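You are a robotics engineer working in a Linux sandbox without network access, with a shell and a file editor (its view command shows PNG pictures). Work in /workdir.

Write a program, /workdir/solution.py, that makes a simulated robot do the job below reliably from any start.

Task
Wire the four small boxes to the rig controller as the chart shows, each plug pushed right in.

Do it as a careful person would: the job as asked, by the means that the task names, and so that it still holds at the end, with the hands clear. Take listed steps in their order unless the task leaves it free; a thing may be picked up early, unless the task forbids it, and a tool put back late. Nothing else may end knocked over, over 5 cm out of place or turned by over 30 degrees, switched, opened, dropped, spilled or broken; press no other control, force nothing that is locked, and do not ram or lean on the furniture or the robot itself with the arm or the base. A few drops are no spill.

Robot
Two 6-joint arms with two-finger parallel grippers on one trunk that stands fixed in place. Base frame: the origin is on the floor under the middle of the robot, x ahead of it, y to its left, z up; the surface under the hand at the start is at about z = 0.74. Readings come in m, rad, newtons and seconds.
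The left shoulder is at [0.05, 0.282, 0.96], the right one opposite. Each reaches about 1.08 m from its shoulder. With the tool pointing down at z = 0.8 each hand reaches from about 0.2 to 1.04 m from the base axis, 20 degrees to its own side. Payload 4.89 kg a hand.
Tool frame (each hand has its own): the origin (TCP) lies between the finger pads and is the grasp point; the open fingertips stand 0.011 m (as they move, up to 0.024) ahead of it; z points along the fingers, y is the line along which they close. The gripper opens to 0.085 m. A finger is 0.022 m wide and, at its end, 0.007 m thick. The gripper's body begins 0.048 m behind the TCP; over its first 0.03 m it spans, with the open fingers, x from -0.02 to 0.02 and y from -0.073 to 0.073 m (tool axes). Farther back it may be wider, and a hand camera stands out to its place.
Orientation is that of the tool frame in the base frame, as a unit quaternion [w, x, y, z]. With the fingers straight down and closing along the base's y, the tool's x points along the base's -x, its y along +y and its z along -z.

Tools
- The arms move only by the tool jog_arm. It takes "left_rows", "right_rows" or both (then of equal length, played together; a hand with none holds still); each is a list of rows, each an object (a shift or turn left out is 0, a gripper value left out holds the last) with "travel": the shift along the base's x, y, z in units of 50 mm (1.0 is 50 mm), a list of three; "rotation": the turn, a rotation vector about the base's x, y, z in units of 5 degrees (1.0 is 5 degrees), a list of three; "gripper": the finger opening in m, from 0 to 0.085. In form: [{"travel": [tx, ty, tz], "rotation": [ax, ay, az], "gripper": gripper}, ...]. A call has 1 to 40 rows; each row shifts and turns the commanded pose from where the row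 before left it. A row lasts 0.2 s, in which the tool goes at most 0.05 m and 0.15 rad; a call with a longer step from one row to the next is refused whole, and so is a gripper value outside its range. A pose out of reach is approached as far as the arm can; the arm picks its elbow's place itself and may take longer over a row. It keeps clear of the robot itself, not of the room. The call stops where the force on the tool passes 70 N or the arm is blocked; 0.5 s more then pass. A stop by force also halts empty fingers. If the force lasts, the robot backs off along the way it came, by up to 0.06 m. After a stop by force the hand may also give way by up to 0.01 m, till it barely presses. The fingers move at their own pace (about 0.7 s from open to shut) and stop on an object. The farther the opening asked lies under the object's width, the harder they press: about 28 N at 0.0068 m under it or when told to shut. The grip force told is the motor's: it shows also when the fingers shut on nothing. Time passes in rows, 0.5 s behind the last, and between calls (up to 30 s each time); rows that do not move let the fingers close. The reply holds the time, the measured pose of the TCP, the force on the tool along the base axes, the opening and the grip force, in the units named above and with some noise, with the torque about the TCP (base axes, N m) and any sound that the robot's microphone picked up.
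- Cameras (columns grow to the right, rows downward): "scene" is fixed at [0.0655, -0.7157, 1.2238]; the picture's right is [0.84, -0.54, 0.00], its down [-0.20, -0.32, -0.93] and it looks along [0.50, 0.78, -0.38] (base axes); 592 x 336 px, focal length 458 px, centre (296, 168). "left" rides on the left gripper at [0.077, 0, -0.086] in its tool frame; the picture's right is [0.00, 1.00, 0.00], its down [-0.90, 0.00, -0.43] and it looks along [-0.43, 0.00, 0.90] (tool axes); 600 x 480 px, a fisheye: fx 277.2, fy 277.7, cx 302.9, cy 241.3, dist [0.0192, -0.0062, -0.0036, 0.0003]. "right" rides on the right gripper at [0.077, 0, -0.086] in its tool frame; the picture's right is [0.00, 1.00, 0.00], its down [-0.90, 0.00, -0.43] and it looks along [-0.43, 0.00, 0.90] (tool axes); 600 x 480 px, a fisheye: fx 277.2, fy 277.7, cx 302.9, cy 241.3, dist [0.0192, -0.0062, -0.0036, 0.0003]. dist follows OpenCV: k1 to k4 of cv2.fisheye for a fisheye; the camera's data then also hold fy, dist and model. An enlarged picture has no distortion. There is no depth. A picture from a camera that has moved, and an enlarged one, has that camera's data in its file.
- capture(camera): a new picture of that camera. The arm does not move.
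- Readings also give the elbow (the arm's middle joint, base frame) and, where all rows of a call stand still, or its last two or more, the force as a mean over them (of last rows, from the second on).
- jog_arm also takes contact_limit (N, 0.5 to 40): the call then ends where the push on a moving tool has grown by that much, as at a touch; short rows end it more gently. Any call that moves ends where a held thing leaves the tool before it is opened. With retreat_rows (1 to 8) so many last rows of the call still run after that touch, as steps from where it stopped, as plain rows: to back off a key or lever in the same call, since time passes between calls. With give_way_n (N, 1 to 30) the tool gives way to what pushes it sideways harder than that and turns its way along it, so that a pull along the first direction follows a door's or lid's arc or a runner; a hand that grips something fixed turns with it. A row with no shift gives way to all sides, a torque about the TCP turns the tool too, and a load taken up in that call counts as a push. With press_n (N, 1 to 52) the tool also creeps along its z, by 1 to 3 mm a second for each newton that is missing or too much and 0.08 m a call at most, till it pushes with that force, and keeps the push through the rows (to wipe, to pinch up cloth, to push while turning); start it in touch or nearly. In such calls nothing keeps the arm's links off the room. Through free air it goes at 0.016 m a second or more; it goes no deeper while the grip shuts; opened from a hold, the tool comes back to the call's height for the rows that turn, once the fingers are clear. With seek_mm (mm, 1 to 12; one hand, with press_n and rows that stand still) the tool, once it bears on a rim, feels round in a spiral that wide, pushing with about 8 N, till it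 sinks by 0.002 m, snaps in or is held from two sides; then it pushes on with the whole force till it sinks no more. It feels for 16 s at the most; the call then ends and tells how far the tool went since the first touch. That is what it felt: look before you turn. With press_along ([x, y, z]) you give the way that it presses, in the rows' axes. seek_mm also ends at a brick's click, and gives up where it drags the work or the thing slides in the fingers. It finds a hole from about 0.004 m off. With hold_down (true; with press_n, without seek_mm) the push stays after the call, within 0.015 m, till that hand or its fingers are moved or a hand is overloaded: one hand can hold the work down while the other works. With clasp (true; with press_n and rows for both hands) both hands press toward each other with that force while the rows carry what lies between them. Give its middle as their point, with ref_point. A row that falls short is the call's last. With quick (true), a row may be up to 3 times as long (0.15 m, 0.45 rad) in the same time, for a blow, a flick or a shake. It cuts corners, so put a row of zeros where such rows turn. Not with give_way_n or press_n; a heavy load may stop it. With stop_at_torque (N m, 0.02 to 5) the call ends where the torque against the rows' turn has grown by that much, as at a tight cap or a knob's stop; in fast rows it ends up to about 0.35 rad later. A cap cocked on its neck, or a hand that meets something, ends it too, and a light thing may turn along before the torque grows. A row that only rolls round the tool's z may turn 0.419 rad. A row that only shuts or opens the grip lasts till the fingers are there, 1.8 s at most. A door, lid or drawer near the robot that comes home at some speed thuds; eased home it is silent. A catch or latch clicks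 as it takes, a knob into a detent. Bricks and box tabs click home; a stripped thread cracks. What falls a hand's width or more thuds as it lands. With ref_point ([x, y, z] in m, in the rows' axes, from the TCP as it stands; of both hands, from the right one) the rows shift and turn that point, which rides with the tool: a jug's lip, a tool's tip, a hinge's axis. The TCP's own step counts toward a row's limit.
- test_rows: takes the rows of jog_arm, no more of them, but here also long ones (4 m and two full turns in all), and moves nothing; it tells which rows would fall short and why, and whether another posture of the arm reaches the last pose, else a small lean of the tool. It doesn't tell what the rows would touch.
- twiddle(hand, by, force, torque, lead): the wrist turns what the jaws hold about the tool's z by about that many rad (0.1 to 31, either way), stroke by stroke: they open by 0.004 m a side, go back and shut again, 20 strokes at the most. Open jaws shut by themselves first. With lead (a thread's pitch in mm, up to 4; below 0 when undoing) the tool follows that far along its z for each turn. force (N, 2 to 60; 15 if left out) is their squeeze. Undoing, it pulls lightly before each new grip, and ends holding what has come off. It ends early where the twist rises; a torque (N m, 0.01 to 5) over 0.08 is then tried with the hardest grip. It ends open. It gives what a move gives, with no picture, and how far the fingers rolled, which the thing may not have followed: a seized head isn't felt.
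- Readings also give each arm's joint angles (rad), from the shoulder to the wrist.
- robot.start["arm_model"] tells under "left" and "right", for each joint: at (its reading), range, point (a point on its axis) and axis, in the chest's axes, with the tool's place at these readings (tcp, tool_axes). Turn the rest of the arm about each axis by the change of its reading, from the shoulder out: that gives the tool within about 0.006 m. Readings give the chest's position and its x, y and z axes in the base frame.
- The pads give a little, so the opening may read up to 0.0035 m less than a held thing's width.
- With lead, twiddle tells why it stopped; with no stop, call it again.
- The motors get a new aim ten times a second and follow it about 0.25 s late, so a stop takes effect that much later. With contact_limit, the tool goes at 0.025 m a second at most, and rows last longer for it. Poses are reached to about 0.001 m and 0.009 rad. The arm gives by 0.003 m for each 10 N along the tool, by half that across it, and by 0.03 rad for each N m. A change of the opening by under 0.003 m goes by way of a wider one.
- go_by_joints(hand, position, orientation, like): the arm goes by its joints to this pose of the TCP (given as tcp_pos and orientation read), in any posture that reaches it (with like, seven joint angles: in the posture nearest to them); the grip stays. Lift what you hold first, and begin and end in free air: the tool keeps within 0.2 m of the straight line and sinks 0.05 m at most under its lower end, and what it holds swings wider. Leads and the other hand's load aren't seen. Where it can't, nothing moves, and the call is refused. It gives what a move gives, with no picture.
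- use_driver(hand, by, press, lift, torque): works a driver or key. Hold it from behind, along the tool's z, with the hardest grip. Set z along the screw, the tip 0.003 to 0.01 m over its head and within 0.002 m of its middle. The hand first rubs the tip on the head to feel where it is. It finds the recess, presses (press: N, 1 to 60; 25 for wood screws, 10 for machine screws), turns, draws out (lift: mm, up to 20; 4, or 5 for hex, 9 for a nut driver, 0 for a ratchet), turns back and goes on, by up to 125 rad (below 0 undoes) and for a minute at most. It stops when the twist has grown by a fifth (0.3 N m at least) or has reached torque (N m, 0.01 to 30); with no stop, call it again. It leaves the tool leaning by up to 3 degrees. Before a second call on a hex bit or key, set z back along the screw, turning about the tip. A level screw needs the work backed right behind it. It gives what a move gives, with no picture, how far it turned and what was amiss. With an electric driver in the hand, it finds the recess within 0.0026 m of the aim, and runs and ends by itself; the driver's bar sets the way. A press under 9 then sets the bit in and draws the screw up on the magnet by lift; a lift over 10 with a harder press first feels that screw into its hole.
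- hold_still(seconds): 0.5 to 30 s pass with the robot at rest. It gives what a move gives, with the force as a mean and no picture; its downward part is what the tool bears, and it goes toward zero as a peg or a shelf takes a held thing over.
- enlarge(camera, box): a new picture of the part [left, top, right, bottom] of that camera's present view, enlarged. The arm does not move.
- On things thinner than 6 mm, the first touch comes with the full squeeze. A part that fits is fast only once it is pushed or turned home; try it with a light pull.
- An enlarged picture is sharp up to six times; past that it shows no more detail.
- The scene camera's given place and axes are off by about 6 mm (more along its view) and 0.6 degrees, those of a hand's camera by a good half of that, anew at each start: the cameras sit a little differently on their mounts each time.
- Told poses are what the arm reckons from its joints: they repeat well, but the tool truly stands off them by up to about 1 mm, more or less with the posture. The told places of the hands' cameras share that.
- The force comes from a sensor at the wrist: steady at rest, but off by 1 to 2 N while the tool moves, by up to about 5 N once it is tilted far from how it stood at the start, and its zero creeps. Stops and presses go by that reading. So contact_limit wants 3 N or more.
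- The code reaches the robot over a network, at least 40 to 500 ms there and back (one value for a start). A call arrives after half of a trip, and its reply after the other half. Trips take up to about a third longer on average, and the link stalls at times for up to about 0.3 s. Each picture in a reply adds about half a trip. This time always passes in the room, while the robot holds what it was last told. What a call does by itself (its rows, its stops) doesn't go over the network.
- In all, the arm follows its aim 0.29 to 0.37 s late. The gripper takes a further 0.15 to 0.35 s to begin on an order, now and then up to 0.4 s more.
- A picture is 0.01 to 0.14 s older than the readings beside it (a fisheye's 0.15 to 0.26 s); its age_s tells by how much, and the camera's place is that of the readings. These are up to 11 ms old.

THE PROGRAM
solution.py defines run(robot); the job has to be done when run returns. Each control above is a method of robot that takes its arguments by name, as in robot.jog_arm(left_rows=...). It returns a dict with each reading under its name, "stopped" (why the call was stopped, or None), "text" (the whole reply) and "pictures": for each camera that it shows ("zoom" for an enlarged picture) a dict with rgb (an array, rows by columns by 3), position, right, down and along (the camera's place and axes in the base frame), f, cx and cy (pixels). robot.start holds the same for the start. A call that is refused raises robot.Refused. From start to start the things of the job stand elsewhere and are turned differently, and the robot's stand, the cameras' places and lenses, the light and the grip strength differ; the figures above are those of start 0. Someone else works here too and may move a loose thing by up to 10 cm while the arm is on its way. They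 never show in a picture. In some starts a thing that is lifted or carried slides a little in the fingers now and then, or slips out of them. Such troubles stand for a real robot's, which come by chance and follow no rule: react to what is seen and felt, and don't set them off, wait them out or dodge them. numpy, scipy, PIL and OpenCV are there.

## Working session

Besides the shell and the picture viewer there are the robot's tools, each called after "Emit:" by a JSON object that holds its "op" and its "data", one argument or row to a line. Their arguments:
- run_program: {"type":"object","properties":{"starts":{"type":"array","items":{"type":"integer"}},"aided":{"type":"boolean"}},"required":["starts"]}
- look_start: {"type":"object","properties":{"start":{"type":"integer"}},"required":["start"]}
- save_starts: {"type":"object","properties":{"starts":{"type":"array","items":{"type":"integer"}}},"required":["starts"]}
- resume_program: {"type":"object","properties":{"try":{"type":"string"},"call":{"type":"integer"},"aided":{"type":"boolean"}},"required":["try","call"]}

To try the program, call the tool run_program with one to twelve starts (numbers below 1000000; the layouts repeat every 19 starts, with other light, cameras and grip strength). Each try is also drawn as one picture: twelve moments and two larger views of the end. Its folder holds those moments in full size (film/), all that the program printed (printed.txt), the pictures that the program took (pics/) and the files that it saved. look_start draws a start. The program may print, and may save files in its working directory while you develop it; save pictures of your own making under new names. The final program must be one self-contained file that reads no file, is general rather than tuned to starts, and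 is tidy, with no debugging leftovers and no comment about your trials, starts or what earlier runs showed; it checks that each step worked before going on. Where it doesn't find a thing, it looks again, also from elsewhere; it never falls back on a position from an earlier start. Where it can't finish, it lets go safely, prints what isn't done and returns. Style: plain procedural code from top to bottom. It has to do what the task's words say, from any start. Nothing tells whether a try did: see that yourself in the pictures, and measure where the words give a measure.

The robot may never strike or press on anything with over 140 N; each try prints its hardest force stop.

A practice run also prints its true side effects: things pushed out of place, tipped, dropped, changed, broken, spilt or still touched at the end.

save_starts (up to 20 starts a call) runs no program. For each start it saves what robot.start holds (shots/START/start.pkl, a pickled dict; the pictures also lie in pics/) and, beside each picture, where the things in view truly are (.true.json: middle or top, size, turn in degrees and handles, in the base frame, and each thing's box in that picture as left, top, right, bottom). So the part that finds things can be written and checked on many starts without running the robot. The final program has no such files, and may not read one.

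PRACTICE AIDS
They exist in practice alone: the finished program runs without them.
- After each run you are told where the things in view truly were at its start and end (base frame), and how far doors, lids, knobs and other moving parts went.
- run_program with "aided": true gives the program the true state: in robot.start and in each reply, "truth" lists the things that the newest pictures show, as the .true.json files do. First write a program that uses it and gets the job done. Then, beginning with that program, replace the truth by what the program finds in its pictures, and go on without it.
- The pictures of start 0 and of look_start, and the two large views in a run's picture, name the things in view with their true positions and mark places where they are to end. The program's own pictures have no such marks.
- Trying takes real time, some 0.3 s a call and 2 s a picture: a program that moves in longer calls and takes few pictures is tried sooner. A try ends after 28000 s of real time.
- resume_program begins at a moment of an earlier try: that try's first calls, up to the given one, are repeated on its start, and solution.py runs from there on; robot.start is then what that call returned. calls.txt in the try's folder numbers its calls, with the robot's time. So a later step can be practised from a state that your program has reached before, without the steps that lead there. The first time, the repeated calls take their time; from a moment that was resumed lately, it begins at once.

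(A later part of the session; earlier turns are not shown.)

View /workdir/v/m.jpg

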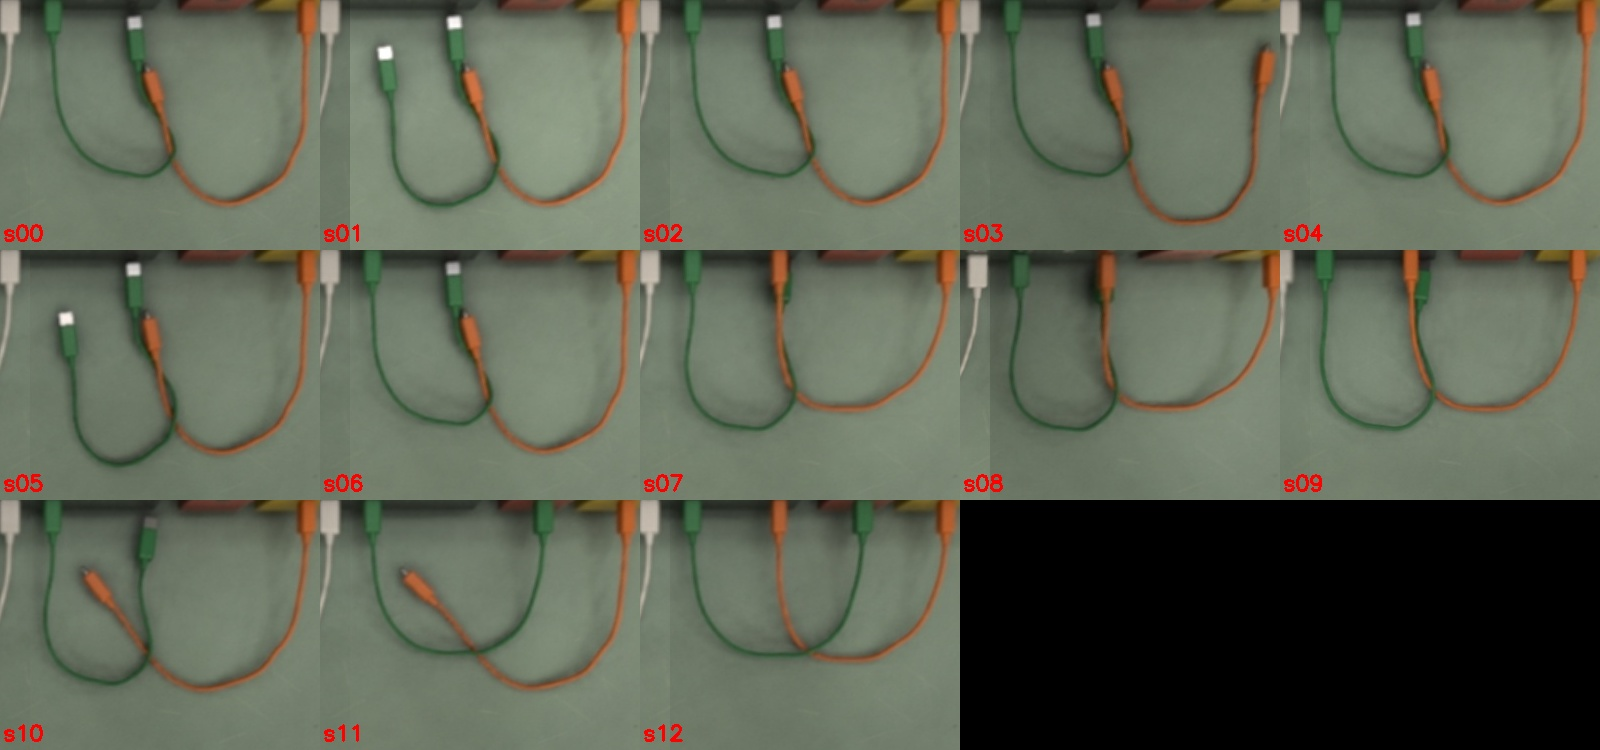

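```bash
cd /workdir && ls && cat build.py && python build.py final && wc -l solution.py && cat solution.py | head -400
```

```text
aided.py
all.pkl
base.py
build.py
dbg.py
dev.py
exp_head.py
head_exp.py
lg.sh
mkresume.py
mo.py
mont.py
off.py
old
p1.py
p2.py
p3.py
p4.py
p5.py
pics
resume.py
runs
shots
sm.sh
solution.py
start0
sub.py
summ.py
t_cal.py
t_cal2.py
t_col.py
t_ela.py
t_fit.py
t_gap.py
t_per.py
t_plan.py
t_pred.py
t_rep.py
t_rig.py
t_sock.py
t_sock2.py
t_sur.py
t_trans.py
t_w.py
trans.pkl
v
vis.py
import sys
final = "final" in sys.argv
parts = ["p1.py"] + ([] if final else ["dbg.py"]) + ["p2.py", "p3.py", "p4.py", "p5.py"] + [a for a in sys.argv[1:] if a.endswith(".py")]
text = "".join(open(p).read() for p in parts)
if final:
    text = "".join(l for l in text.splitlines(True) if not l.rstrip().endswith("#DBG"))
open("solution.py", "w").write(text)
compile(text, "solution.py", "exec")
print(len(text.splitlines()), "lines")
925 lines
925 solution.py
"""Wire the four small boxes to the rig controller.

The program finds the rig, then repeats: look at the leads from above, plan an order in which no finger
meets another lead and no two leads get knotted, and make the plan's first move.

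Lengths are in metres. Once the rig is found, places are given in its frame: the origin lies on the table
under the middle of the controller's front, x points into the sockets, y to the left and z up. A plug's
place is (x, y, z, yaw) of the middle of its body.
"""
from dataclasses import dataclass
from functools import lru_cache
from heapq import heappop, heappush
from itertools import combinations, count, islice, permutations, product, takewhile
from types import SimpleNamespace

import cv2
import numpy as np
from scipy import ndimage, sparse
from scipy.optimize import least_squares
from scipy.sparse.csgraph import dijkstra
from scipy.spatial.distance import cdist
from scipy.spatial.transform import Rotation

# The chart: each lead's two sockets (left one first), with the sizes of its plugs and of the sockets' rims.
LEADS = {
    "blue": {"sockets": ("FORCE", "B"), "width": 0.015, "height": 0.015, "pin": 0.030, "rim": (0.0081,)},
    "white": {"sockets": ("CAMERA", "C"), "width": 0.018, "height": 0.012, "pin": 0.009, "rim": (0.0138, 0.0063)},
    "green": {"sockets": ("D", "GRIPPER"), "width": 0.016, "height": 0.014, "pin": 0.013, "rim": (0.0136, 0.0097)},
    "orange": {"sockets": ("F", "STOP"), "width": 0.013, "height": 0.013, "pin": 0.0095, "rim": (0.0072,)},
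}
COLOUR_OF = {name: colour for colour, lead in LEADS.items() for name in lead["sockets"]}
SOCKET_Y = {"FORCE": 0.2555, "CAMERA": 0.178, "B": 0.06, "C": 0.02,
            "D": -0.02, "F": -0.10, "GRIPPER": -0.178, "STOP": -0.2555}
SOCKET_Z, RIG_TOP, TABLE_Z = 0.040, 0.095, 0.74
BODY, BOOT, CABLE = 0.032, 0.010, 0.30
GRIP_BACK, FINGER_PLAY, FINGER_TIP, WRIST_TURN = 0.006, 0.005, 0.024, 2.0
AHEAD, LEFT, UP = np.eye(3)


# ---------------------------------------------------------------- geometry and pictures

def turned(yaw, pitch=0.0):
    """Axes turned about the vertical and then raised at the front."""
    return Rotation.from_euler("ZY", [yaw, -pitch]).as_matrix()


def tool_axes(yaw, tilt=0.0):
    """The tool pointing down, with its camera behind it and its fingers leaning forward by the tilt."""
    return turned(yaw, tilt) @ np.diag([-1.0, 1.0, -1.0])


def heading(yaw):
    return np.array([np.cos(yaw), np.sin(yaw)])


def ramp(value, low, high):
    return np.clip((value - low) / (high - low), 0.0, 1.0)


def plane(xs, ys, z):
    x, y = np.meshgrid(xs, ys, indexing="ij")
    return np.dstack([x, y, np.full_like(x, z)])


def side_of(colour):
    return 1 if SOCKET_Y[LEADS[colour]["sockets"][0]] > 0 else -1


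def socket_place(name):
    return np.array([0.0, SOCKET_Y[name], SOCKET_Z])


def home_place(name):
    return -BODY / 2, SOCKET_Y[name], SOCKET_Z, 0.0


def is_lying(place):
    return place[2] < SOCKET_Z / 2


def project(pic, points):
    """Pixels at which a picture shows these points."""
    c = (np.asarray(points) - pic["position"]) @ pic["axes"]
    if pic.get("model") == "fisheye":
        radius = np.maximum(np.hypot(c[..., 0], c[..., 1]), 1e-9)
        angle = np.arctan2(radius, c[..., 2])
        scale = angle * np.polyval([*pic["dist"][::-1], 1.0], angle ** 2) / radius
    else:
        scale = 1.0 / np.maximum(c[..., 2], 1e-6)
    return np.stack([pic["cx"] + pic["f"] * c[..., 0] * scale,
                     pic["cy"] + pic.get("fy", pic["f"]) * c[..., 1] * scale], axis=-1)


def reframed(pic, origin, yaw):
    """The picture with its camera's place and axes in a frame that is shifted, and turned about the vertical."""
    axes = turned(yaw)
    return dict(pic, position=(pic["position"] - origin) @ axes, axes=axes.T @ pic["axes"])


def sample(image, pixels):
    pixels = np.asarray(pixels, np.float32)
    return cv2.remap(image, pixels[..., 0], pixels[..., 1], cv2.INTER_LINEAR, borderMode=cv2.BORDER_REPLICATE)


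def log_colours(pic):
    return np.log(cv2.GaussianBlur(pic["rgb"].astype(np.float32), (0, 0), 0.7) + 8.0)


def at_height(points, eye, seen_at, height):
    """Where the lines of sight through points (x, y) at one height pass another height."""
    return eye[:2] + (points - eye[:2]) * np.asarray((eye[2] - height) / (eye[2] - seen_at))[..., None]


# ---------------------------------------------------------------- moving and looking

def new_hand(robot, name, side):
    """A hand's last readings, the frame it works in, and its camera in the tool's frame."""
    hand = SimpleNamespace(robot=robot, name=name, side=side, reply=robot.start,
                           origin=np.zeros(3), frame=np.eye(3), mount=np.zeros(6))
    position, axes = tool_pose(hand)
    pic = placed(hand, robot.start["pictures"][name])
    hand.lens = dict(pic, position=(pic["position"] - position) @ axes, axes=axes.T @ pic["axes"], tool=np.eye(3))
    return hand


def reading(hand, name):
    return hand.reply[f"{hand.name}_{name}"]


def tool_pose(hand):
    axes = Rotation.from_quat(np.roll(reading(hand, "orientation"), -1)).as_matrix()
    return (np.asarray(reading(hand, "tcp_pos")) - hand.origin) @ hand.frame, hand.frame.T @ axes


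def jog(hand, rows, **options):
    hand.reply = hand.robot.jog_arm(**{f"{hand.name}_rows": rows}, **options)
    return hand.reply


def rows_through(hand, stops, step=0.04, opening=None):
    """Rows that lead through (position, axes) stops in straight lines."""
    rows = []
    for (position, axes), (next_position, next_axes) in zip([tool_pose(hand)] + stops, stops):
        shift = hand.frame @ (next_position - position)
        turn = hand.frame @ Rotation.from_matrix(next_axes @ axes.T).as_rotvec()
        parts = int(max(np.linalg.norm(shift) / step, np.linalg.norm(turn) / 0.12)) + 1
        row = {"travel": (shift / parts / 0.05).tolist(), "rotation": (np.degrees(turn) / parts / 5).tolist()}
        rows += [row if opening is None else dict(row, gripper=opening)] * parts
    return rows


def move(hand, stops, step=0.04, opening=None, **options):
    """Go through the stops, and tell whether the last one was reached."""
    rows = rows_through(hand, stops, step, opening)
    for first in range(0, len(rows), 40):
        if jog(hand, rows[first:first + 40], **options)["stopped"]:
            return False
    return np.linalg.norm(tool_pose(hand)[0] - stops[-1][0]) < 0.005


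def travel(hand, position, axes, opening=None):
    """Go to a pose by way of a height at which the fingers pass over the rig."""
    here, here_axes = tool_pose(hand)
    clear = TABLE_Z - hand.origin[2] + RIG_TOP + 0.05
    stops = [(np.r_[here[:2], max(here[2], clear)], here_axes), (np.r_[position[:2], max(position[2], clear)], axes)]
    return move(hand, stops + [(np.asarray(position), axes)], opening=opening)


def park(hand):
    travel(hand, (np.array([0.42, 0.45 * hand.side, 1.02]) - hand.origin) @ hand.frame, tool_axes(0.0))


def remounted(pic, mount):
    """The picture with its camera shifted and turned on the tool by a small correction."""
    tool = pic["tool"]
    turn = tool @ Rotation.from_rotvec(mount[3:]).as_matrix() @ tool.T
    return dict(pic, position=pic["position"] + tool @ mount[:3], axes=turn @ pic["axes"])


def placed(hand, pic):
    """The picture with its camera's place and axes in the hand's frame."""
    axes = hand.frame.T @ np.column_stack([pic["right"], pic["down"], pic["along"]])
    position = (np.asarray(pic["position"]) - hand.origin) @ hand.frame
    return remounted(dict(pic, position=position, axes=axes, tool=tool_pose(hand)[1]), hand.mount)


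def zoom(hand, point, size):
    """An enlarged picture of so many pixels round a point, taken at rest."""
    hand.reply = hand.robot.hold_still(seconds=0.5)
    position, axes = tool_pose(hand)
    pixel = project(remounted(hand.lens, hand.mount), (np.asarray(point) - position) @ axes)
    left, top = np.clip(pixel - size / 2, 0, np.array(hand.lens["rgb"].shape[1::-1]) - size).astype(int).tolist()
    reply = hand.robot.enlarge(camera=hand.name, box=[left, top, left + size, top + size])
    return placed(hand, reply["pictures"]["zoom"])


# ---------------------------------------------------------------- finding the rig

def match_boxes(pics):
    """The rig's (x, y, yaw) at which its blue, red and yellow boxes best fit the pictures, and how well."""
    across, height = [g.ravel() for g in np.meshgrid(np.linspace(-0.025, 0.025, 5), [0.004, 0.012, 0.025, 0.06])]
    ground, maps = plane(np.arange(0.33, 0.52, 0.004), np.arange(-0.25, 0.25, 0.004), TABLE_Z), []
    for pic in pics:
        colours = log_colours(pic)
        table = sample(colours, project(pic, ground))
        r, g, b = np.moveaxis(colours - np.median(table[table[..., 1] > 3.5], axis=0), -1, 0)
        lit = np.maximum(np.maximum(r, g), b) > -1.3
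        maps.append({"FORCE": ramp(b - r, 0.25, 0.55) * lit, "GRIPPER": ramp(r - g, 0.6, 0.9) * lit,
                     "STOP": ramp(g - b, 0.5, 0.8) * (r - g < 0.7) * lit})
    best = np.array([0.58, 0.0, 0.0])
    for spans, counts in (((0.22, 0.3, 0.24), (38, 51, 13)), ((0.014, 0.014, 0.04), (15, 15, 17))):
        grid = np.meshgrid(*[middle + np.linspace(-span, span, n) for middle, span, n in zip(best, spans, counts)])
        x, y, yaw = [g.ravel() for g in grid]
        ahead = np.stack([np.cos(yaw), np.sin(yaw), 0 * yaw], axis=-1)[:, None]
        middle = np.stack([x, y, np.full_like(x, TABLE_Z)], axis=-1)[:, None]
        scores = 0.0
        for (pic, shown), name in product(zip(pics, maps), maps[0]):
            foot = middle + (SOCKET_Y[name] + across[:, None]) * np.cross(UP, ahead)
            face, before = foot + height[:, None] * UP, foot[:, :10] - height[:10, None] * ahead
            on_face, on_table = [sample(np.float32(shown[name]), project(pic, p)).mean(1) for p in (face, before)]
            scores = scores + (on_face - on_table) / (3 * len(pics))
        best = np.array([x, y, yaw])[:, scores.argmax()]
    return best, scores.max()


def find_socket(pic, name):
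    """The pixel of a socket's middle, from its bright rim; None if it doesn't show."""
    rim, step, reach = LEADS[COLOUR_OF[name]]["rim"], 0.00015, 135
    half = int((max(rim) / 2 + 0.0015) / step)
    across, height = np.meshgrid(*[np.arange(-half - reach, half + reach + 1) * step] * 2)
    pixels = project(pic, socket_place(name) + across[..., None] * LEFT + height[..., None] * UP)
    seen = sample(log_colours(pic).mean(2), pixels)
    across, height = across[reach:-reach, reach:-reach], height[reach:-reach, reach:-reach]
    if len(rim) == 1:
        out = np.hypot(across, height) - rim[0] / 2
    else:
        out = np.maximum(abs(across) - rim[0] / 2, abs(height) - rim[1] / 2)
    matches = []
    for panel in (0.0, 0.4, 1.0):
        model = cv2.GaussianBlur(np.float32(np.where(abs(out) < 0.0003, 1.0, panel * (out > 0))), (0, 0), 1.2)
        matches.append(cv2.matchTemplate(seen, model, cv2.TM_CCOEFF_NORMED, mask=np.float32(abs(out) < 0.0014)))
    match = np.nan_to_num(matches, posinf=0.0, neginf=0.0).max(axis=0)
    row, col = np.unravel_index(match.argmax(), match.shape)
    return pixels[row + half, col + half] if 0.7 < match[row, col] < 1.01 else None


def fit_rig(pics):
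    """Corrections to the rig's place, its yaw and the camera's mount that fit pictures of named sockets, or None.
    Each fit tells better where to seek the sockets for the next."""
    def corrected(pic, fix):
        return reframed(remounted(pic, fix[4:]), fix[:3], fix[3])

    def misfit(fix):
        misses = [(project(corrected(pic, fix), socket_place(name)) - pixel) / pic["f"] for name, pic, pixel in sights]
        return np.r_[fix[4:] / 0.004, np.ravel(misses) / 0.0012]

    best = np.zeros(10)
    for least in (2, 4, 7):
        sights = [(name, pic, find_socket(corrected(pic, best), name)) for name, pic in pics]
        sights = [sight for sight in sights if sight[2] is not None]
        if len(sights) < least:
            return None
        best = least_squares(misfit, best, x_scale=1e-3, loss="soft_l1", f_scale=2.0).x
    return best if np.median(abs(misfit(best))) < 2.0 else None


def measure_rig(hand):
    """Look at the sockets from several sides and correct the hand's frame and mount; tell whether that worked."""
    names, pics = ("FORCE", "CAMERA", "B") if hand.side > 0 else ("STOP", "GRIPPER", "F"), []
    for y, back, yaw, tilt in ((0.25, 0.04, -30, 25), (0.16, 0.08, 0, 0), (0.14, 0.04, 0, 38),
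                               (0.10, 0.04, 30, 15), (0.07, 0.03, 0, 15)):
        travel(hand, [-back, hand.side * y, 0.135], tool_axes(np.radians(hand.side * yaw), np.radians(tilt)), 0.085)
        for name in names:
            if abs(SOCKET_Y[name] - hand.side * y) < 0.14:
                pics.append((name, zoom(hand, socket_place(name), 100)))
    fix = fit_rig(pics)
    if fix is not None:
        hand.origin, hand.frame, hand.mount = hand.origin + hand.frame @ fix[:3], hand.frame @ turned(fix[3]), fix[4:]
    return fix is not None


def find_rig(hands):
    """Give each hand the rig's frame, trying from other places if the rig isn't made out."""
    for x, y, z in ((0.42, 0.02, 0.98), (0.36, 0.12, 1.05), (0.46, -0.08, 1.05)):
        pics = []
        for hand in hands:
            hand.origin, hand.frame, hand.mount = np.zeros(3), np.eye(3), np.zeros(6)
            here, axes = tool_pose(hand)
            move(hand, [(np.r_[x, here[1:]], axes), (np.array([x, y + 0.17 * hand.side, z]), tool_axes(0.0))])
        for hand in hands:
            pics.append(placed(hand, hand.robot.capture(camera=hand.name)["pictures"][hand.name]))
        (rig_x, rig_y, rig_yaw), score = match_boxes(pics)
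        if score < 0.25:
            continue
        for hand in hands:
            hand.origin, hand.frame = np.array([rig_x, rig_y, TABLE_Z]), turned(rig_yaw)
            park(hand)
        measured = []
        for hand in hands:
            measured.append(measure_rig(hand))
            park(hand)
        if all(measured):
            return True
    return False


# ---------------------------------------------------------------- seeing the leads from above

MAP_CORNER, MAP_SHAPE, MAP_STEP, MAP_Z = np.array([-0.37, -0.38]), (380, 760), 0.001, 0.005
PLUG_POINTS, CABLE_POINTS = 16, 76


@dataclass(eq=False)
class Lead:
    """A lead's two plug places, and points (x, y, z, half width) along it from one pin's tip to the other's."""
    colour: str
    ends: tuple
    line: np.ndarray
    seen: bool


def colour_scores(seen, step, table):
    """How much each cell of a map of log colours looks like each lead; table marks cells that are mostly table.
    A lead ends where its tint falls to half of the strongest nearby, so glare and shade matter little."""
    def square(size):
        return np.ones((int(size / step) | 1,) * 2, np.uint8)

    level = np.median(seen[table], axis=0)
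    r, g, b = np.moveaxis(seen - level, -1, 0)
    light = (r + b) / 2
    usual = cv2.medianBlur(np.uint8(np.clip(light * 100 + 150, 0, 255)), len(square(0.06))) / 100 - 1.495
    around = np.maximum(np.maximum(usual, cv2.morphologyEx(light, cv2.MORPH_OPEN, square(0.028))), -0.15)
    least_light = np.clip(0.5 * (np.log(263) - level[::2].mean() - around), 0.06, 0.18)
    tints = {"blue": (np.minimum(b - r, 2.5 * (b - g)), 0.45),
             "white": (np.minimum(light - around, 4 * (np.minimum(r, b + 0.06) - g)), least_light),
             "green": (np.minimum(g - r, 2.5 * (g - b)), 0.18),
             "orange": (np.minimum(r - g, 2.5 * (g - b)), 0.22)}
    return {colour: np.float32(ramp(tint / np.maximum(cv2.dilate(tint, square(0.007)), least), 0.35, 0.65))
            for colour, (tint, least) in tints.items()}


def lead_maps(tiles):
    """One map of the table for each lead's colour, from pictures of its right and left half."""
    ground = plane(*[corner + MAP_STEP * np.arange(n) for corner, n in zip(MAP_CORNER, MAP_SHAPE)], MAP_Z)
    halves = [colour_scores(sample(log_colours(pic), project(pic, part)), MAP_STEP,
                            (abs(part[..., 0] + 0.14) < 0.11) & (abs(part[..., 1]) < 0.3))
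              for pic, part in zip(tiles, np.split(ground, 2, axis=1))]
    return {colour: np.hstack([half[colour] for half in halves]) * (ground[..., 0] < 0) for colour in LEADS}


def on_map(image, points):
    return ndimage.map_coordinates(image, ((np.asarray(points) - MAP_CORNER) / MAP_STEP).T, order=1)


def lying_plugs(maps, colour, taken):
    """The best matches (x, y, yaw) of a plug's outline on the map, apart from those that are already taken."""
    hidden = np.maximum.reduce([maps[other] for other in LEADS if other != colour])
    own, hidden = [cv2.resize(m, None, fx=0.5, fy=0.5, interpolation=cv2.INTER_AREA) for m in (maps[colour], hidden)]
    x, y = np.meshgrid(*[np.arange(-20, 21) * 2 * MAP_STEP] * 2, indexing="ij")
    best, best_yaw = np.zeros_like(own), np.zeros_like(own)
    for yaw in np.radians(np.arange(-180, 180, 5)):
        along, across = x * np.cos(yaw) + y * np.sin(yaw), abs(y * np.cos(yaw) - x * np.sin(yaw))
        out = np.maximum(abs(along) - BODY / 2, across - LEADS[colour]["width"] / 2)
        body = ramp(-out, -0.001, 0.001) * (1 + (across > 0.0035))
        tail = ramp(-across, -0.003, -0.001) * (along < -BODY / 2) * (along > -0.036)
        margin = ramp(out, 0.001, 0.003) * (out < 0.007) * (across > 0.006)
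        front = (along > BODY / 2 + 0.002) * (along < 0.036) * (across < 0.003)
        inside = 0.7 * body / body.sum() + 0.3 * tail / tail.sum()
        outside = 0.8 * margin / margin.sum() + 0.1 * front / front.sum()
        match = cv2.filter2D(own, -1, inside - outside) + 0.4 * cv2.filter2D(hidden, -1, inside)
        best_yaw[match > best] = yaw
        best = np.maximum(best, match)
    cells = plane(*[c + MAP_STEP * (2 * np.arange(n) + 0.5) for c, n in zip(MAP_CORNER, own.shape)], 0.0)[..., :2]
    best[cells[..., 0] < -0.29] = 0.0
    plugs = []
    while len(taken) + len(plugs) < 2:
        for plug in taken + plugs:
            along, across = np.moveaxis((cells - plug[:2]) @ turned(plug[2])[:2, :2], -1, 0)
            best[(abs(along + 0.004) < 0.034) & (abs(across) < 0.012)] = 0.0
        cell = np.unravel_index(best.argmax(), best.shape)
        if best[cell] < 0.5:
            break
        plugs.append(np.r_[cells[cell], best_yaw[cell]])
    return plugs


def resampled(line, points):
    run = np.r_[0, np.cumsum(np.linalg.norm(np.diff(line, axis=0), axis=1))]
    return np.stack([np.interp(np.linspace(0, run[-1], points), run, column) for column in line.T], axis=1)


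def trace_cable(maps, colour, start, end):
    """The cheapest way on the map along the lead's colour from one boot to the other."""
    lit = np.maximum(cv2.GaussianBlur(maps[colour], (0, 0), 1.0), 0.2 * np.maximum.reduce(list(maps.values())))
    cost = 1.0 / (0.005 + lit.ravel() ** 2)
    cell = np.arange(cost.size).reshape(MAP_SHAPE)
    links = [(cell[1:], cell[:-1], 1.0), (cell[:, 1:], cell[:, :-1], 1.0),
             (cell[1:, 1:], cell[:-1, :-1], 1.41), (cell[1:, :-1], cell[:-1, 1:], 1.41)]
    weights = np.concatenate([(step * (cost[a] + cost[b])).ravel() for a, b, step in links])
    pairs = tuple(np.concatenate([link[k].ravel() for link in links]) for k in (0, 1))
```

```bash
cd /workdir && sed -n 400,925p solution.py | head -270
```

```text
    pairs = tuple(np.concatenate([link[k].ravel() for link in links]) for k in (0, 1))
    first, last = [cell[tuple(np.clip((p - MAP_CORNER) / MAP_STEP, 0, np.array(MAP_SHAPE) - 1).astype(int))]
                   for p in (start, end)]
    graph = sparse.csr_matrix((weights, pairs), (cost.size, cost.size))
    before = dijkstra(graph, directed=False, indices=last, return_predecessors=True)[1]
    way = [first]
    while way[-1] != last:
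        way.append(before[way[-1]])
    line = MAP_CORNER + MAP_STEP * np.stack(np.unravel_index(way, MAP_SHAPE), axis=1)
    return resampled(ndimage.gaussian_filter1d(line, 4, axis=0, mode="nearest"), CABLE_POINTS)


def boot_of(place):
    return np.array(place[:2]) - (BODY / 2 + BOOT) * heading(place[3])


def cable_heights(ends):
    """A cable leaves each plug level and sags to the table."""
    run = np.linspace(0, CABLE, CABLE_POINTS)
    return 0.002 + sum((end[2] - 0.002) * np.cos(np.pi / 2 * ramp(s, 0.0, 0.03 + 3.3 * end[2])) ** 2
                       for end, s in zip(ends, (run, run[::-1])))


def bent_cable(ends):
    """The way of least bending that a cable can take between two plugs."""
    share, orders = (np.arange(CABLE_POINTS - 1) + 0.5) / (CABLE_POINTS - 1), np.arange(1, 6)
    even_turn = ends[0][3] + np.pi + (np.pi + ends[1][3] - ends[0][3]) * share
    waves, bends = np.sin(np.pi * np.outer(share, orders)) / orders, np.zeros(len(orders))
    first, last = [boot_of(end) for end in ends]
    for _ in range(5):
        steps = CABLE / len(share) * heading(even_turn + waves @ bends)
        slopes, miss = np.array([-steps[1], steps[0]]) @ waves, last - first - steps.sum(axis=1)
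        bends = slopes.T @ np.linalg.solve(slopes @ slopes.T + 1e-6 * np.eye(2), slopes @ bends + miss)
    return np.cumsum(np.vstack([first, steps.T]), axis=0)


def lead_through(colour, ends, cable, seen):
    along = np.linspace(BODY / 2 + LEADS[colour]["pin"], -BODY / 2 - BOOT, PLUG_POINTS, endpoint=False)
    half = np.where(abs(along) <= BODY / 2, LEADS[colour]["width"] / 2, 0.004)
    first, last = [np.c_[end[:2] + np.outer(along, heading(end[3])), np.full_like(along, end[2]), half] for end in ends]
    middle = np.c_[cable, cable_heights(ends), np.full(CABLE_POINTS, 0.002)]
    return Lead(colour, tuple(ends), np.vstack([first, middle, last[::-1]]), seen)


def crossings(a, b):
    """For each crossing of two lines: the nearest point of each, and from which side (1 or -1) b passes a."""
    da, db, gap = np.diff(a[:, :2], axis=0)[:, None], np.diff(b[:, :2], axis=0), b[:-1, :2] - a[:-1, None, :2]
    det, s, t = [u[..., 0] * v[..., 1] - u[..., 1] * v[..., 0] for u, v in ((da, db), (gap, db), (gap, da))]
    s, t = [share / np.where(det == 0, 1e-15, det) for share in (s, t)]
    return [(i + round(s[i, j]), j + round(t[i, j]), int(np.sign(det[i, j])))
            for i, j in zip(*np.nonzero((s >= 0) & (s < 1) & (t >= 0) & (t < 1)))]


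def read_lead(maps, eye, colour, filled):
    """A lead as the maps show it, or None if a plug doesn't show. A cable that can't be followed is guessed."""
    ends, taken = [None, None], []
    for end, name in enumerate(LEADS[colour]["sockets"]):
        if name in filled:
            body = plane(-np.arange(0.014, 0.065, 0.001), SOCKET_Y[name] + np.array([-0.0045, 0.0, 0.0045]), 0.0)
            body = at_height(body[..., :2], eye, SOCKET_Z + 0.004, MAP_Z)
            shown = ndimage.uniform_filter1d(on_map(maps[colour], body).mean(axis=0), 15)
            if shown.max() > 0.55:
                ends[end] = home_place(name)
                taken.append(np.r_[at_height(np.array(ends[end][:2]), eye, SOCKET_Z, MAP_Z), 0.0])
    height = LEADS[colour]["height"] / 2
    for plug in lying_plugs(maps, colour, taken):
        ends[ends.index(None)] = (*at_height(plug[:2], eye, MAP_Z, height), height, plug[2])
    if None in ends:
        return None
    cable = trace_cable(maps, colour, *[at_height(boot_of(end), eye, end[2], MAP_Z) for end in ends])
    cable = at_height(cable, eye, MAP_Z, cable_heights(ends))
    x, y = np.vstack([ends[0][:2], cable, ends[1][:2]]).T
    if not taken and x @ np.roll(y, -1) < y @ np.roll(x, -1):
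        ends, cable = ends[::-1], cable[::-1]
    seen = abs(np.linalg.norm(np.diff(cable, axis=0), axis=1).sum() - CABLE) < 0.035
    return lead_through(colour, ends, cable if seen else bent_cable(ends), seen)


def read_crossings(maps, eye, leads):
    """For each lead, the signed count of its passes under each other lead; the upper line is raised there."""
    under = dict.fromkeys(permutations(leads, 2), 0)
    for a, b in combinations(leads.values(), 2):
        flat = [at_height(lead.line[:, :2], eye, lead.line[:, 2], MAP_Z) for lead in (a, b)]
        for i, j, side in crossings(*flat):
            shown = []
            for lead, line, k in zip((a, b), flat, (i, j)):
                on_plug = min(k, len(line) - 1 - k) < PLUG_POINTS
                shown.append(max(on_map(maps[lead.colour], [(flat[0][i] + flat[1][j]) / 2])[0], 0.35 * on_plug))
            (top, k), (low, n) = ((a, i), (b, j)) if shown[0] > shown[1] else ((b, j), (a, i))
            under[low.colour, top.colour] += side if top is a else -side
            draped = low.line[n, 2:].sum() + 0.002 - 0.15 * np.linalg.norm(top.line[:, :2] - top.line[k, :2], axis=1)
            top.line[:, 2] = np.maximum(top.line[:, 2], draped)
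    return under


def survey(hand, filled):
    """The leads by colour and their crossings, seen from above; from other places too if one isn't made out."""
    views = []
    for x, y, z in ((-0.06, 0.0, 0.415), (0.0, 0.1, 0.45), (-0.1, -0.1, 0.45)):
        travel(hand, [x, y, z], tool_axes(0.0))
        tiles = [zoom(hand, [-0.17, side * 0.175, 0.0], 220 + int(300 * abs(y))) for side in (-1, 1)]
        maps, eye = lead_maps(tiles), tiles[0]["position"]
        leads = {colour: lead for colour in LEADS if (lead := read_lead(maps, eye, colour, filled))}
        views.append((leads, read_crossings(maps, eye, leads)))
        if sum(lead.seen for lead in leads.values()) == len(LEADS):
            break
    return max(views, key=lambda view: sum(2 + lead.seen for lead in view[0].values()))


# ---------------------------------------------------------------- planning the next move

# Corners of the gripper and its camera in the tool's frame.
HAND_CORNERS = np.array([(x, side * y, z) for side in (-1, 1) for x, y, z in (
    (-0.011, 0.021, 0.024), (-0.02, 0.04, -0.025), (-0.02, 0.066, -0.055), (-0.037, 0.066, -0.07),
    (0.02, 0.066, -0.055), (0.1, 0.03, -0.07))])


def grip_position(place, tilt, lift):
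    """Where the TCP holds a plug, with the fingertips that far above the plug's underside."""
    height = FINGER_TIP * np.cos(tilt) + 0.011 * np.sin(tilt) + lift - min(place[2], 0.0075)
    return place[:3] - GRIP_BACK * turned(place[3])[:, 0] - tool_axes(place[3], tilt)[:, 2] * height / np.cos(tilt)


@lru_cache(maxsize=None)
def clear_tilts(place):
    """The tilts at which the gripper on a plug keeps off the rig, the best first."""
    tilts = []
    for tilt in np.radians([6, 10, 14, 19, 24, 30, 0, -8, -16, -24]):
        corners = grip_position(place, tilt, 0.0) + HAND_CORNERS @ tool_axes(place[3], tilt).T
        if abs(place[3]) <= WRIST_TURN and corners[corners[:, 2] < RIG_TOP, 0].max() < -0.004:
            tilts.append(tilt)
    return tilts


@lru_cache(maxsize=None)
def foreseen(colour, ends):
    return lead_through(colour, ends, bent_cable(ends), False)


def beside(anchor, end, ahead, aside, height):
    """The place of a loose plug so far ahead and aside of the lead's other plug, turned as its cable turns it."""
    side = -1 if end else 1
    splay = np.radians(250 * aside + 500 * max(-ahead, 0.05) - 40)
    x, y = anchor[:2] + ahead * heading(anchor[3]) + side * aside * heading(anchor[3] + np.pi / 2)
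    return x, y, height, anchor[3] + side * splay


@lru_cache(maxsize=None)
def moved(lead, end, place):
    """The lead once one end is taken to a place: a loose other end is dragged if far off, and springs outward."""
    other = lead.ends[1 - end]
    if is_lying(other):
        ahead, aside, _ = np.subtract(other[:3], place[:3]) @ turned(place[3]) * [1, 1 if end else -1, 0]
        ahead, aside = np.array([ahead, aside]) * min(1.0, 0.22 / np.hypot(ahead, aside))
        spring = 0.5 * max(-0.6 * ahead - aside, 0.0)
        other = beside(place, 1 - end, ahead + spring, aside + spring, other[2])
    return foreseen(lead.colour, (other, place) if end else (place, other))


@lru_cache(maxsize=None)
def room_beside(colour, place, lead):
    """How near a lead's raised parts, and its flat lying parts, come to a plug and the open fingers round it."""
    line = lead.line
    if place in lead.ends:
        line = line[:-PLUG_POINTS - 12] if lead.ends.index(place) else line[PLUG_POINTS + 12:]
    x, y, z, half = line.T
    cos, sin = heading(place[3])
    along, across = (x - place[0]) * cos + (y - place[1]) * sin, abs((y - place[1]) * cos - (x - place[0]) * sin)
    width, pin = LEADS[colour]["width"], LEADS[colour]["pin"]
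    span = width / 2 + FINGER_PLAY + 0.007 + 0.4 * np.maximum(z - place[2] - 0.02, 0.0)
    gaps = np.minimum(np.maximum(abs(along + GRIP_BACK) - 0.012, across - span),
                      np.maximum(abs(along - pin / 2) - (BODY + pin) / 2 + 0.003, across)) - half
    flat = (z < 0.0035) & lead.seen
    return gaps[~flat & (z > place[2] - 0.015)].min(initial=1.0), gaps[flat & is_lying(place)].min(initial=1.0)


def crowding(colour, place, lead, certain):
    """The trouble that a lead is likely to make for fingers at a place."""
    raised, flat = room_beside(colour, place, lead)
    margin = 0.008 if certain or not is_lying(place) else 0.02
    closeness = min(max(1 - raised / margin, 0.0), 1.2)
    return 3.0 * closeness ** 2 + 0.2 * (flat < 0.003) + 8.0 * (certain and raised < 0.002)


@lru_cache(maxsize=None)
def winding(a, b):
    """The signed count of two leads' crossings."""
    return sum(side for _, _, side in crossings(*[np.vstack([lead.line[:-1:3], lead.line[-1]]) for lead in (a, b)]))


def after_move(leads, under, step):
    """The leads and crossings after a move, and the trouble it risks, counted in extra moves. A carried plug passes
    over all else, so its lead stays under what it was under, and takes along a loose lead that lies over its boot.
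    Leads that each pass under the other are knotted."""
    colour, end, place = step
    lead, under = leads[colour], dict(under)
    start, new = lead.ends[end], moved(lead, end, place)
    trouble = 3.0 * (not clear_tilts(start)) + 0.3 * (abs(start[3]) > 1.2) + crowding(colour, start, lead, lead.seen)
    for other in leads.values():
        if other is not lead:
            trouble += crowding(colour, start, other, lead.seen and other.seen)
            trouble += crowding(colour, place, other, other.seen)
            beneath = under[colour, other.colour]
            if beneath and not under[other.colour, colour] and any(map(is_lying, other.ends)):
                trouble += 1.5 if cdist([boot_of(start)], other.line[:, :2]).min() < 0.025 else 0.1
            above = under[other.colour, colour] = winding(new, other) + beneath
            if beneath and above:
                trouble += 1.5 if any(map(is_lying, new.ends + other.ends)) else 8.0
    return {**leads, colour: new}, under, trouble


def plugging_moves(leads):
    """Moves, as (colour, end, place), that take a loose plug to its socket."""
    return [(colour, end, home_place(name)) for colour, lead in leads.items()
            for end, name in enumerate(LEADS[colour]["sockets"]) if is_lying(lead.ends[end])]


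def laying_moves(lead, end, history, origin):
    """Moves that lay a plug down at a fresh spot from which its cable won't pull or spring it away. The spot is
    not so close before a shoulder that the arm would meet the trunk."""
    other = lead.ends[1 - end]
    used = np.array([lead.ends[end]] + [step[2] for step in history if step[:2] == (lead.colour, end)])
    moves = []
    for ahead, aside in product(np.arange(-0.08 if is_lying(other) else -0.14, 0.07, 0.02), np.arange(0.05, 0.2, 0.02)):
        x, y, _, yaw = place = beside(other, end, ahead, aside, LEADS[lead.colour]["height"] / 2)
        at_ease = aside > -0.7 * ahead and np.hypot(ahead, aside) < 0.21 and abs(yaw) < 1.1
        fresh = np.linalg.norm(used[:, :2] - (x, y), axis=1).min() > 0.015
        nearest = max(np.interp(abs(origin[1] + y), [0.15, 0.25, 0.33], [0.26, 0.33, 0.37]) - origin[0], -0.2)
        if at_ease and fresh and nearest < x < -0.04 - LEADS[lead.colour]["pin"] and abs(y) < 0.28:
            moves.append((lead.colour, end, place))
    return moves


def helping_moves(leads, history, origin):
    """Laying moves of the leads that have a loose plug, and of those that come close to them."""
    loose = np.vstack([lead.line[:, :2] for lead in leads.values() if any(map(is_lying, lead.ends))])
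    near = [lead for lead in leads.values() if cdist(lead.line[:, :2], loose).min() < 0.03]
    return [step for lead, end in product(near, (0, 1)) for step in laying_moves(lead, end, history, origin)]


def best_move(leads, under, choices, history):
    """Of the choices, the move after which the rest is plugged in with the least trouble; None if there is none.
    Detours and repeated tries get dearer each time, so that it doesn't go round in circles."""
    queue, known, serial = [], set(), count()
    for step in choices:
        colour, end, place = step
        *state, trouble = after_move(leads, under, step)
        if is_lying(place):
            detours = sum(is_lying(earlier[2]) and side_of(earlier[0]) == side_of(colour) for earlier in history)
            trouble += (1.0 if is_lying(leads[colour].ends[end]) else 2.5) + 0.2 * detours ** 3
        tries_in_a_row = len(list(takewhile(lambda earlier: earlier[:2] == (colour, end), history[::-1])))
        heappush(queue, (1.05 * trouble + 0.1 * tries_in_a_row ** 2, -next(serial), step, *state))
    while queue:
        cost, _, first, leads, under = heappop(queue)
        key = (*leads.values(), *under.values())
        if key not in known:
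            known.add(key)
            if not plugging_moves(leads):
                return first
            for step in plugging_moves(leads):
                *state, trouble = after_move(leads, under, step)
                heappush(queue, (cost + trouble, -next(serial), first, *state))
    return None


# ---------------------------------------------------------------- handling a plug

def fit_plug(pic, colour, place, turns):
    """The place near this one at which a plug's outline best matches a close picture, how well it matches,
    and whether another lead shows where the fingers would come down."""
```

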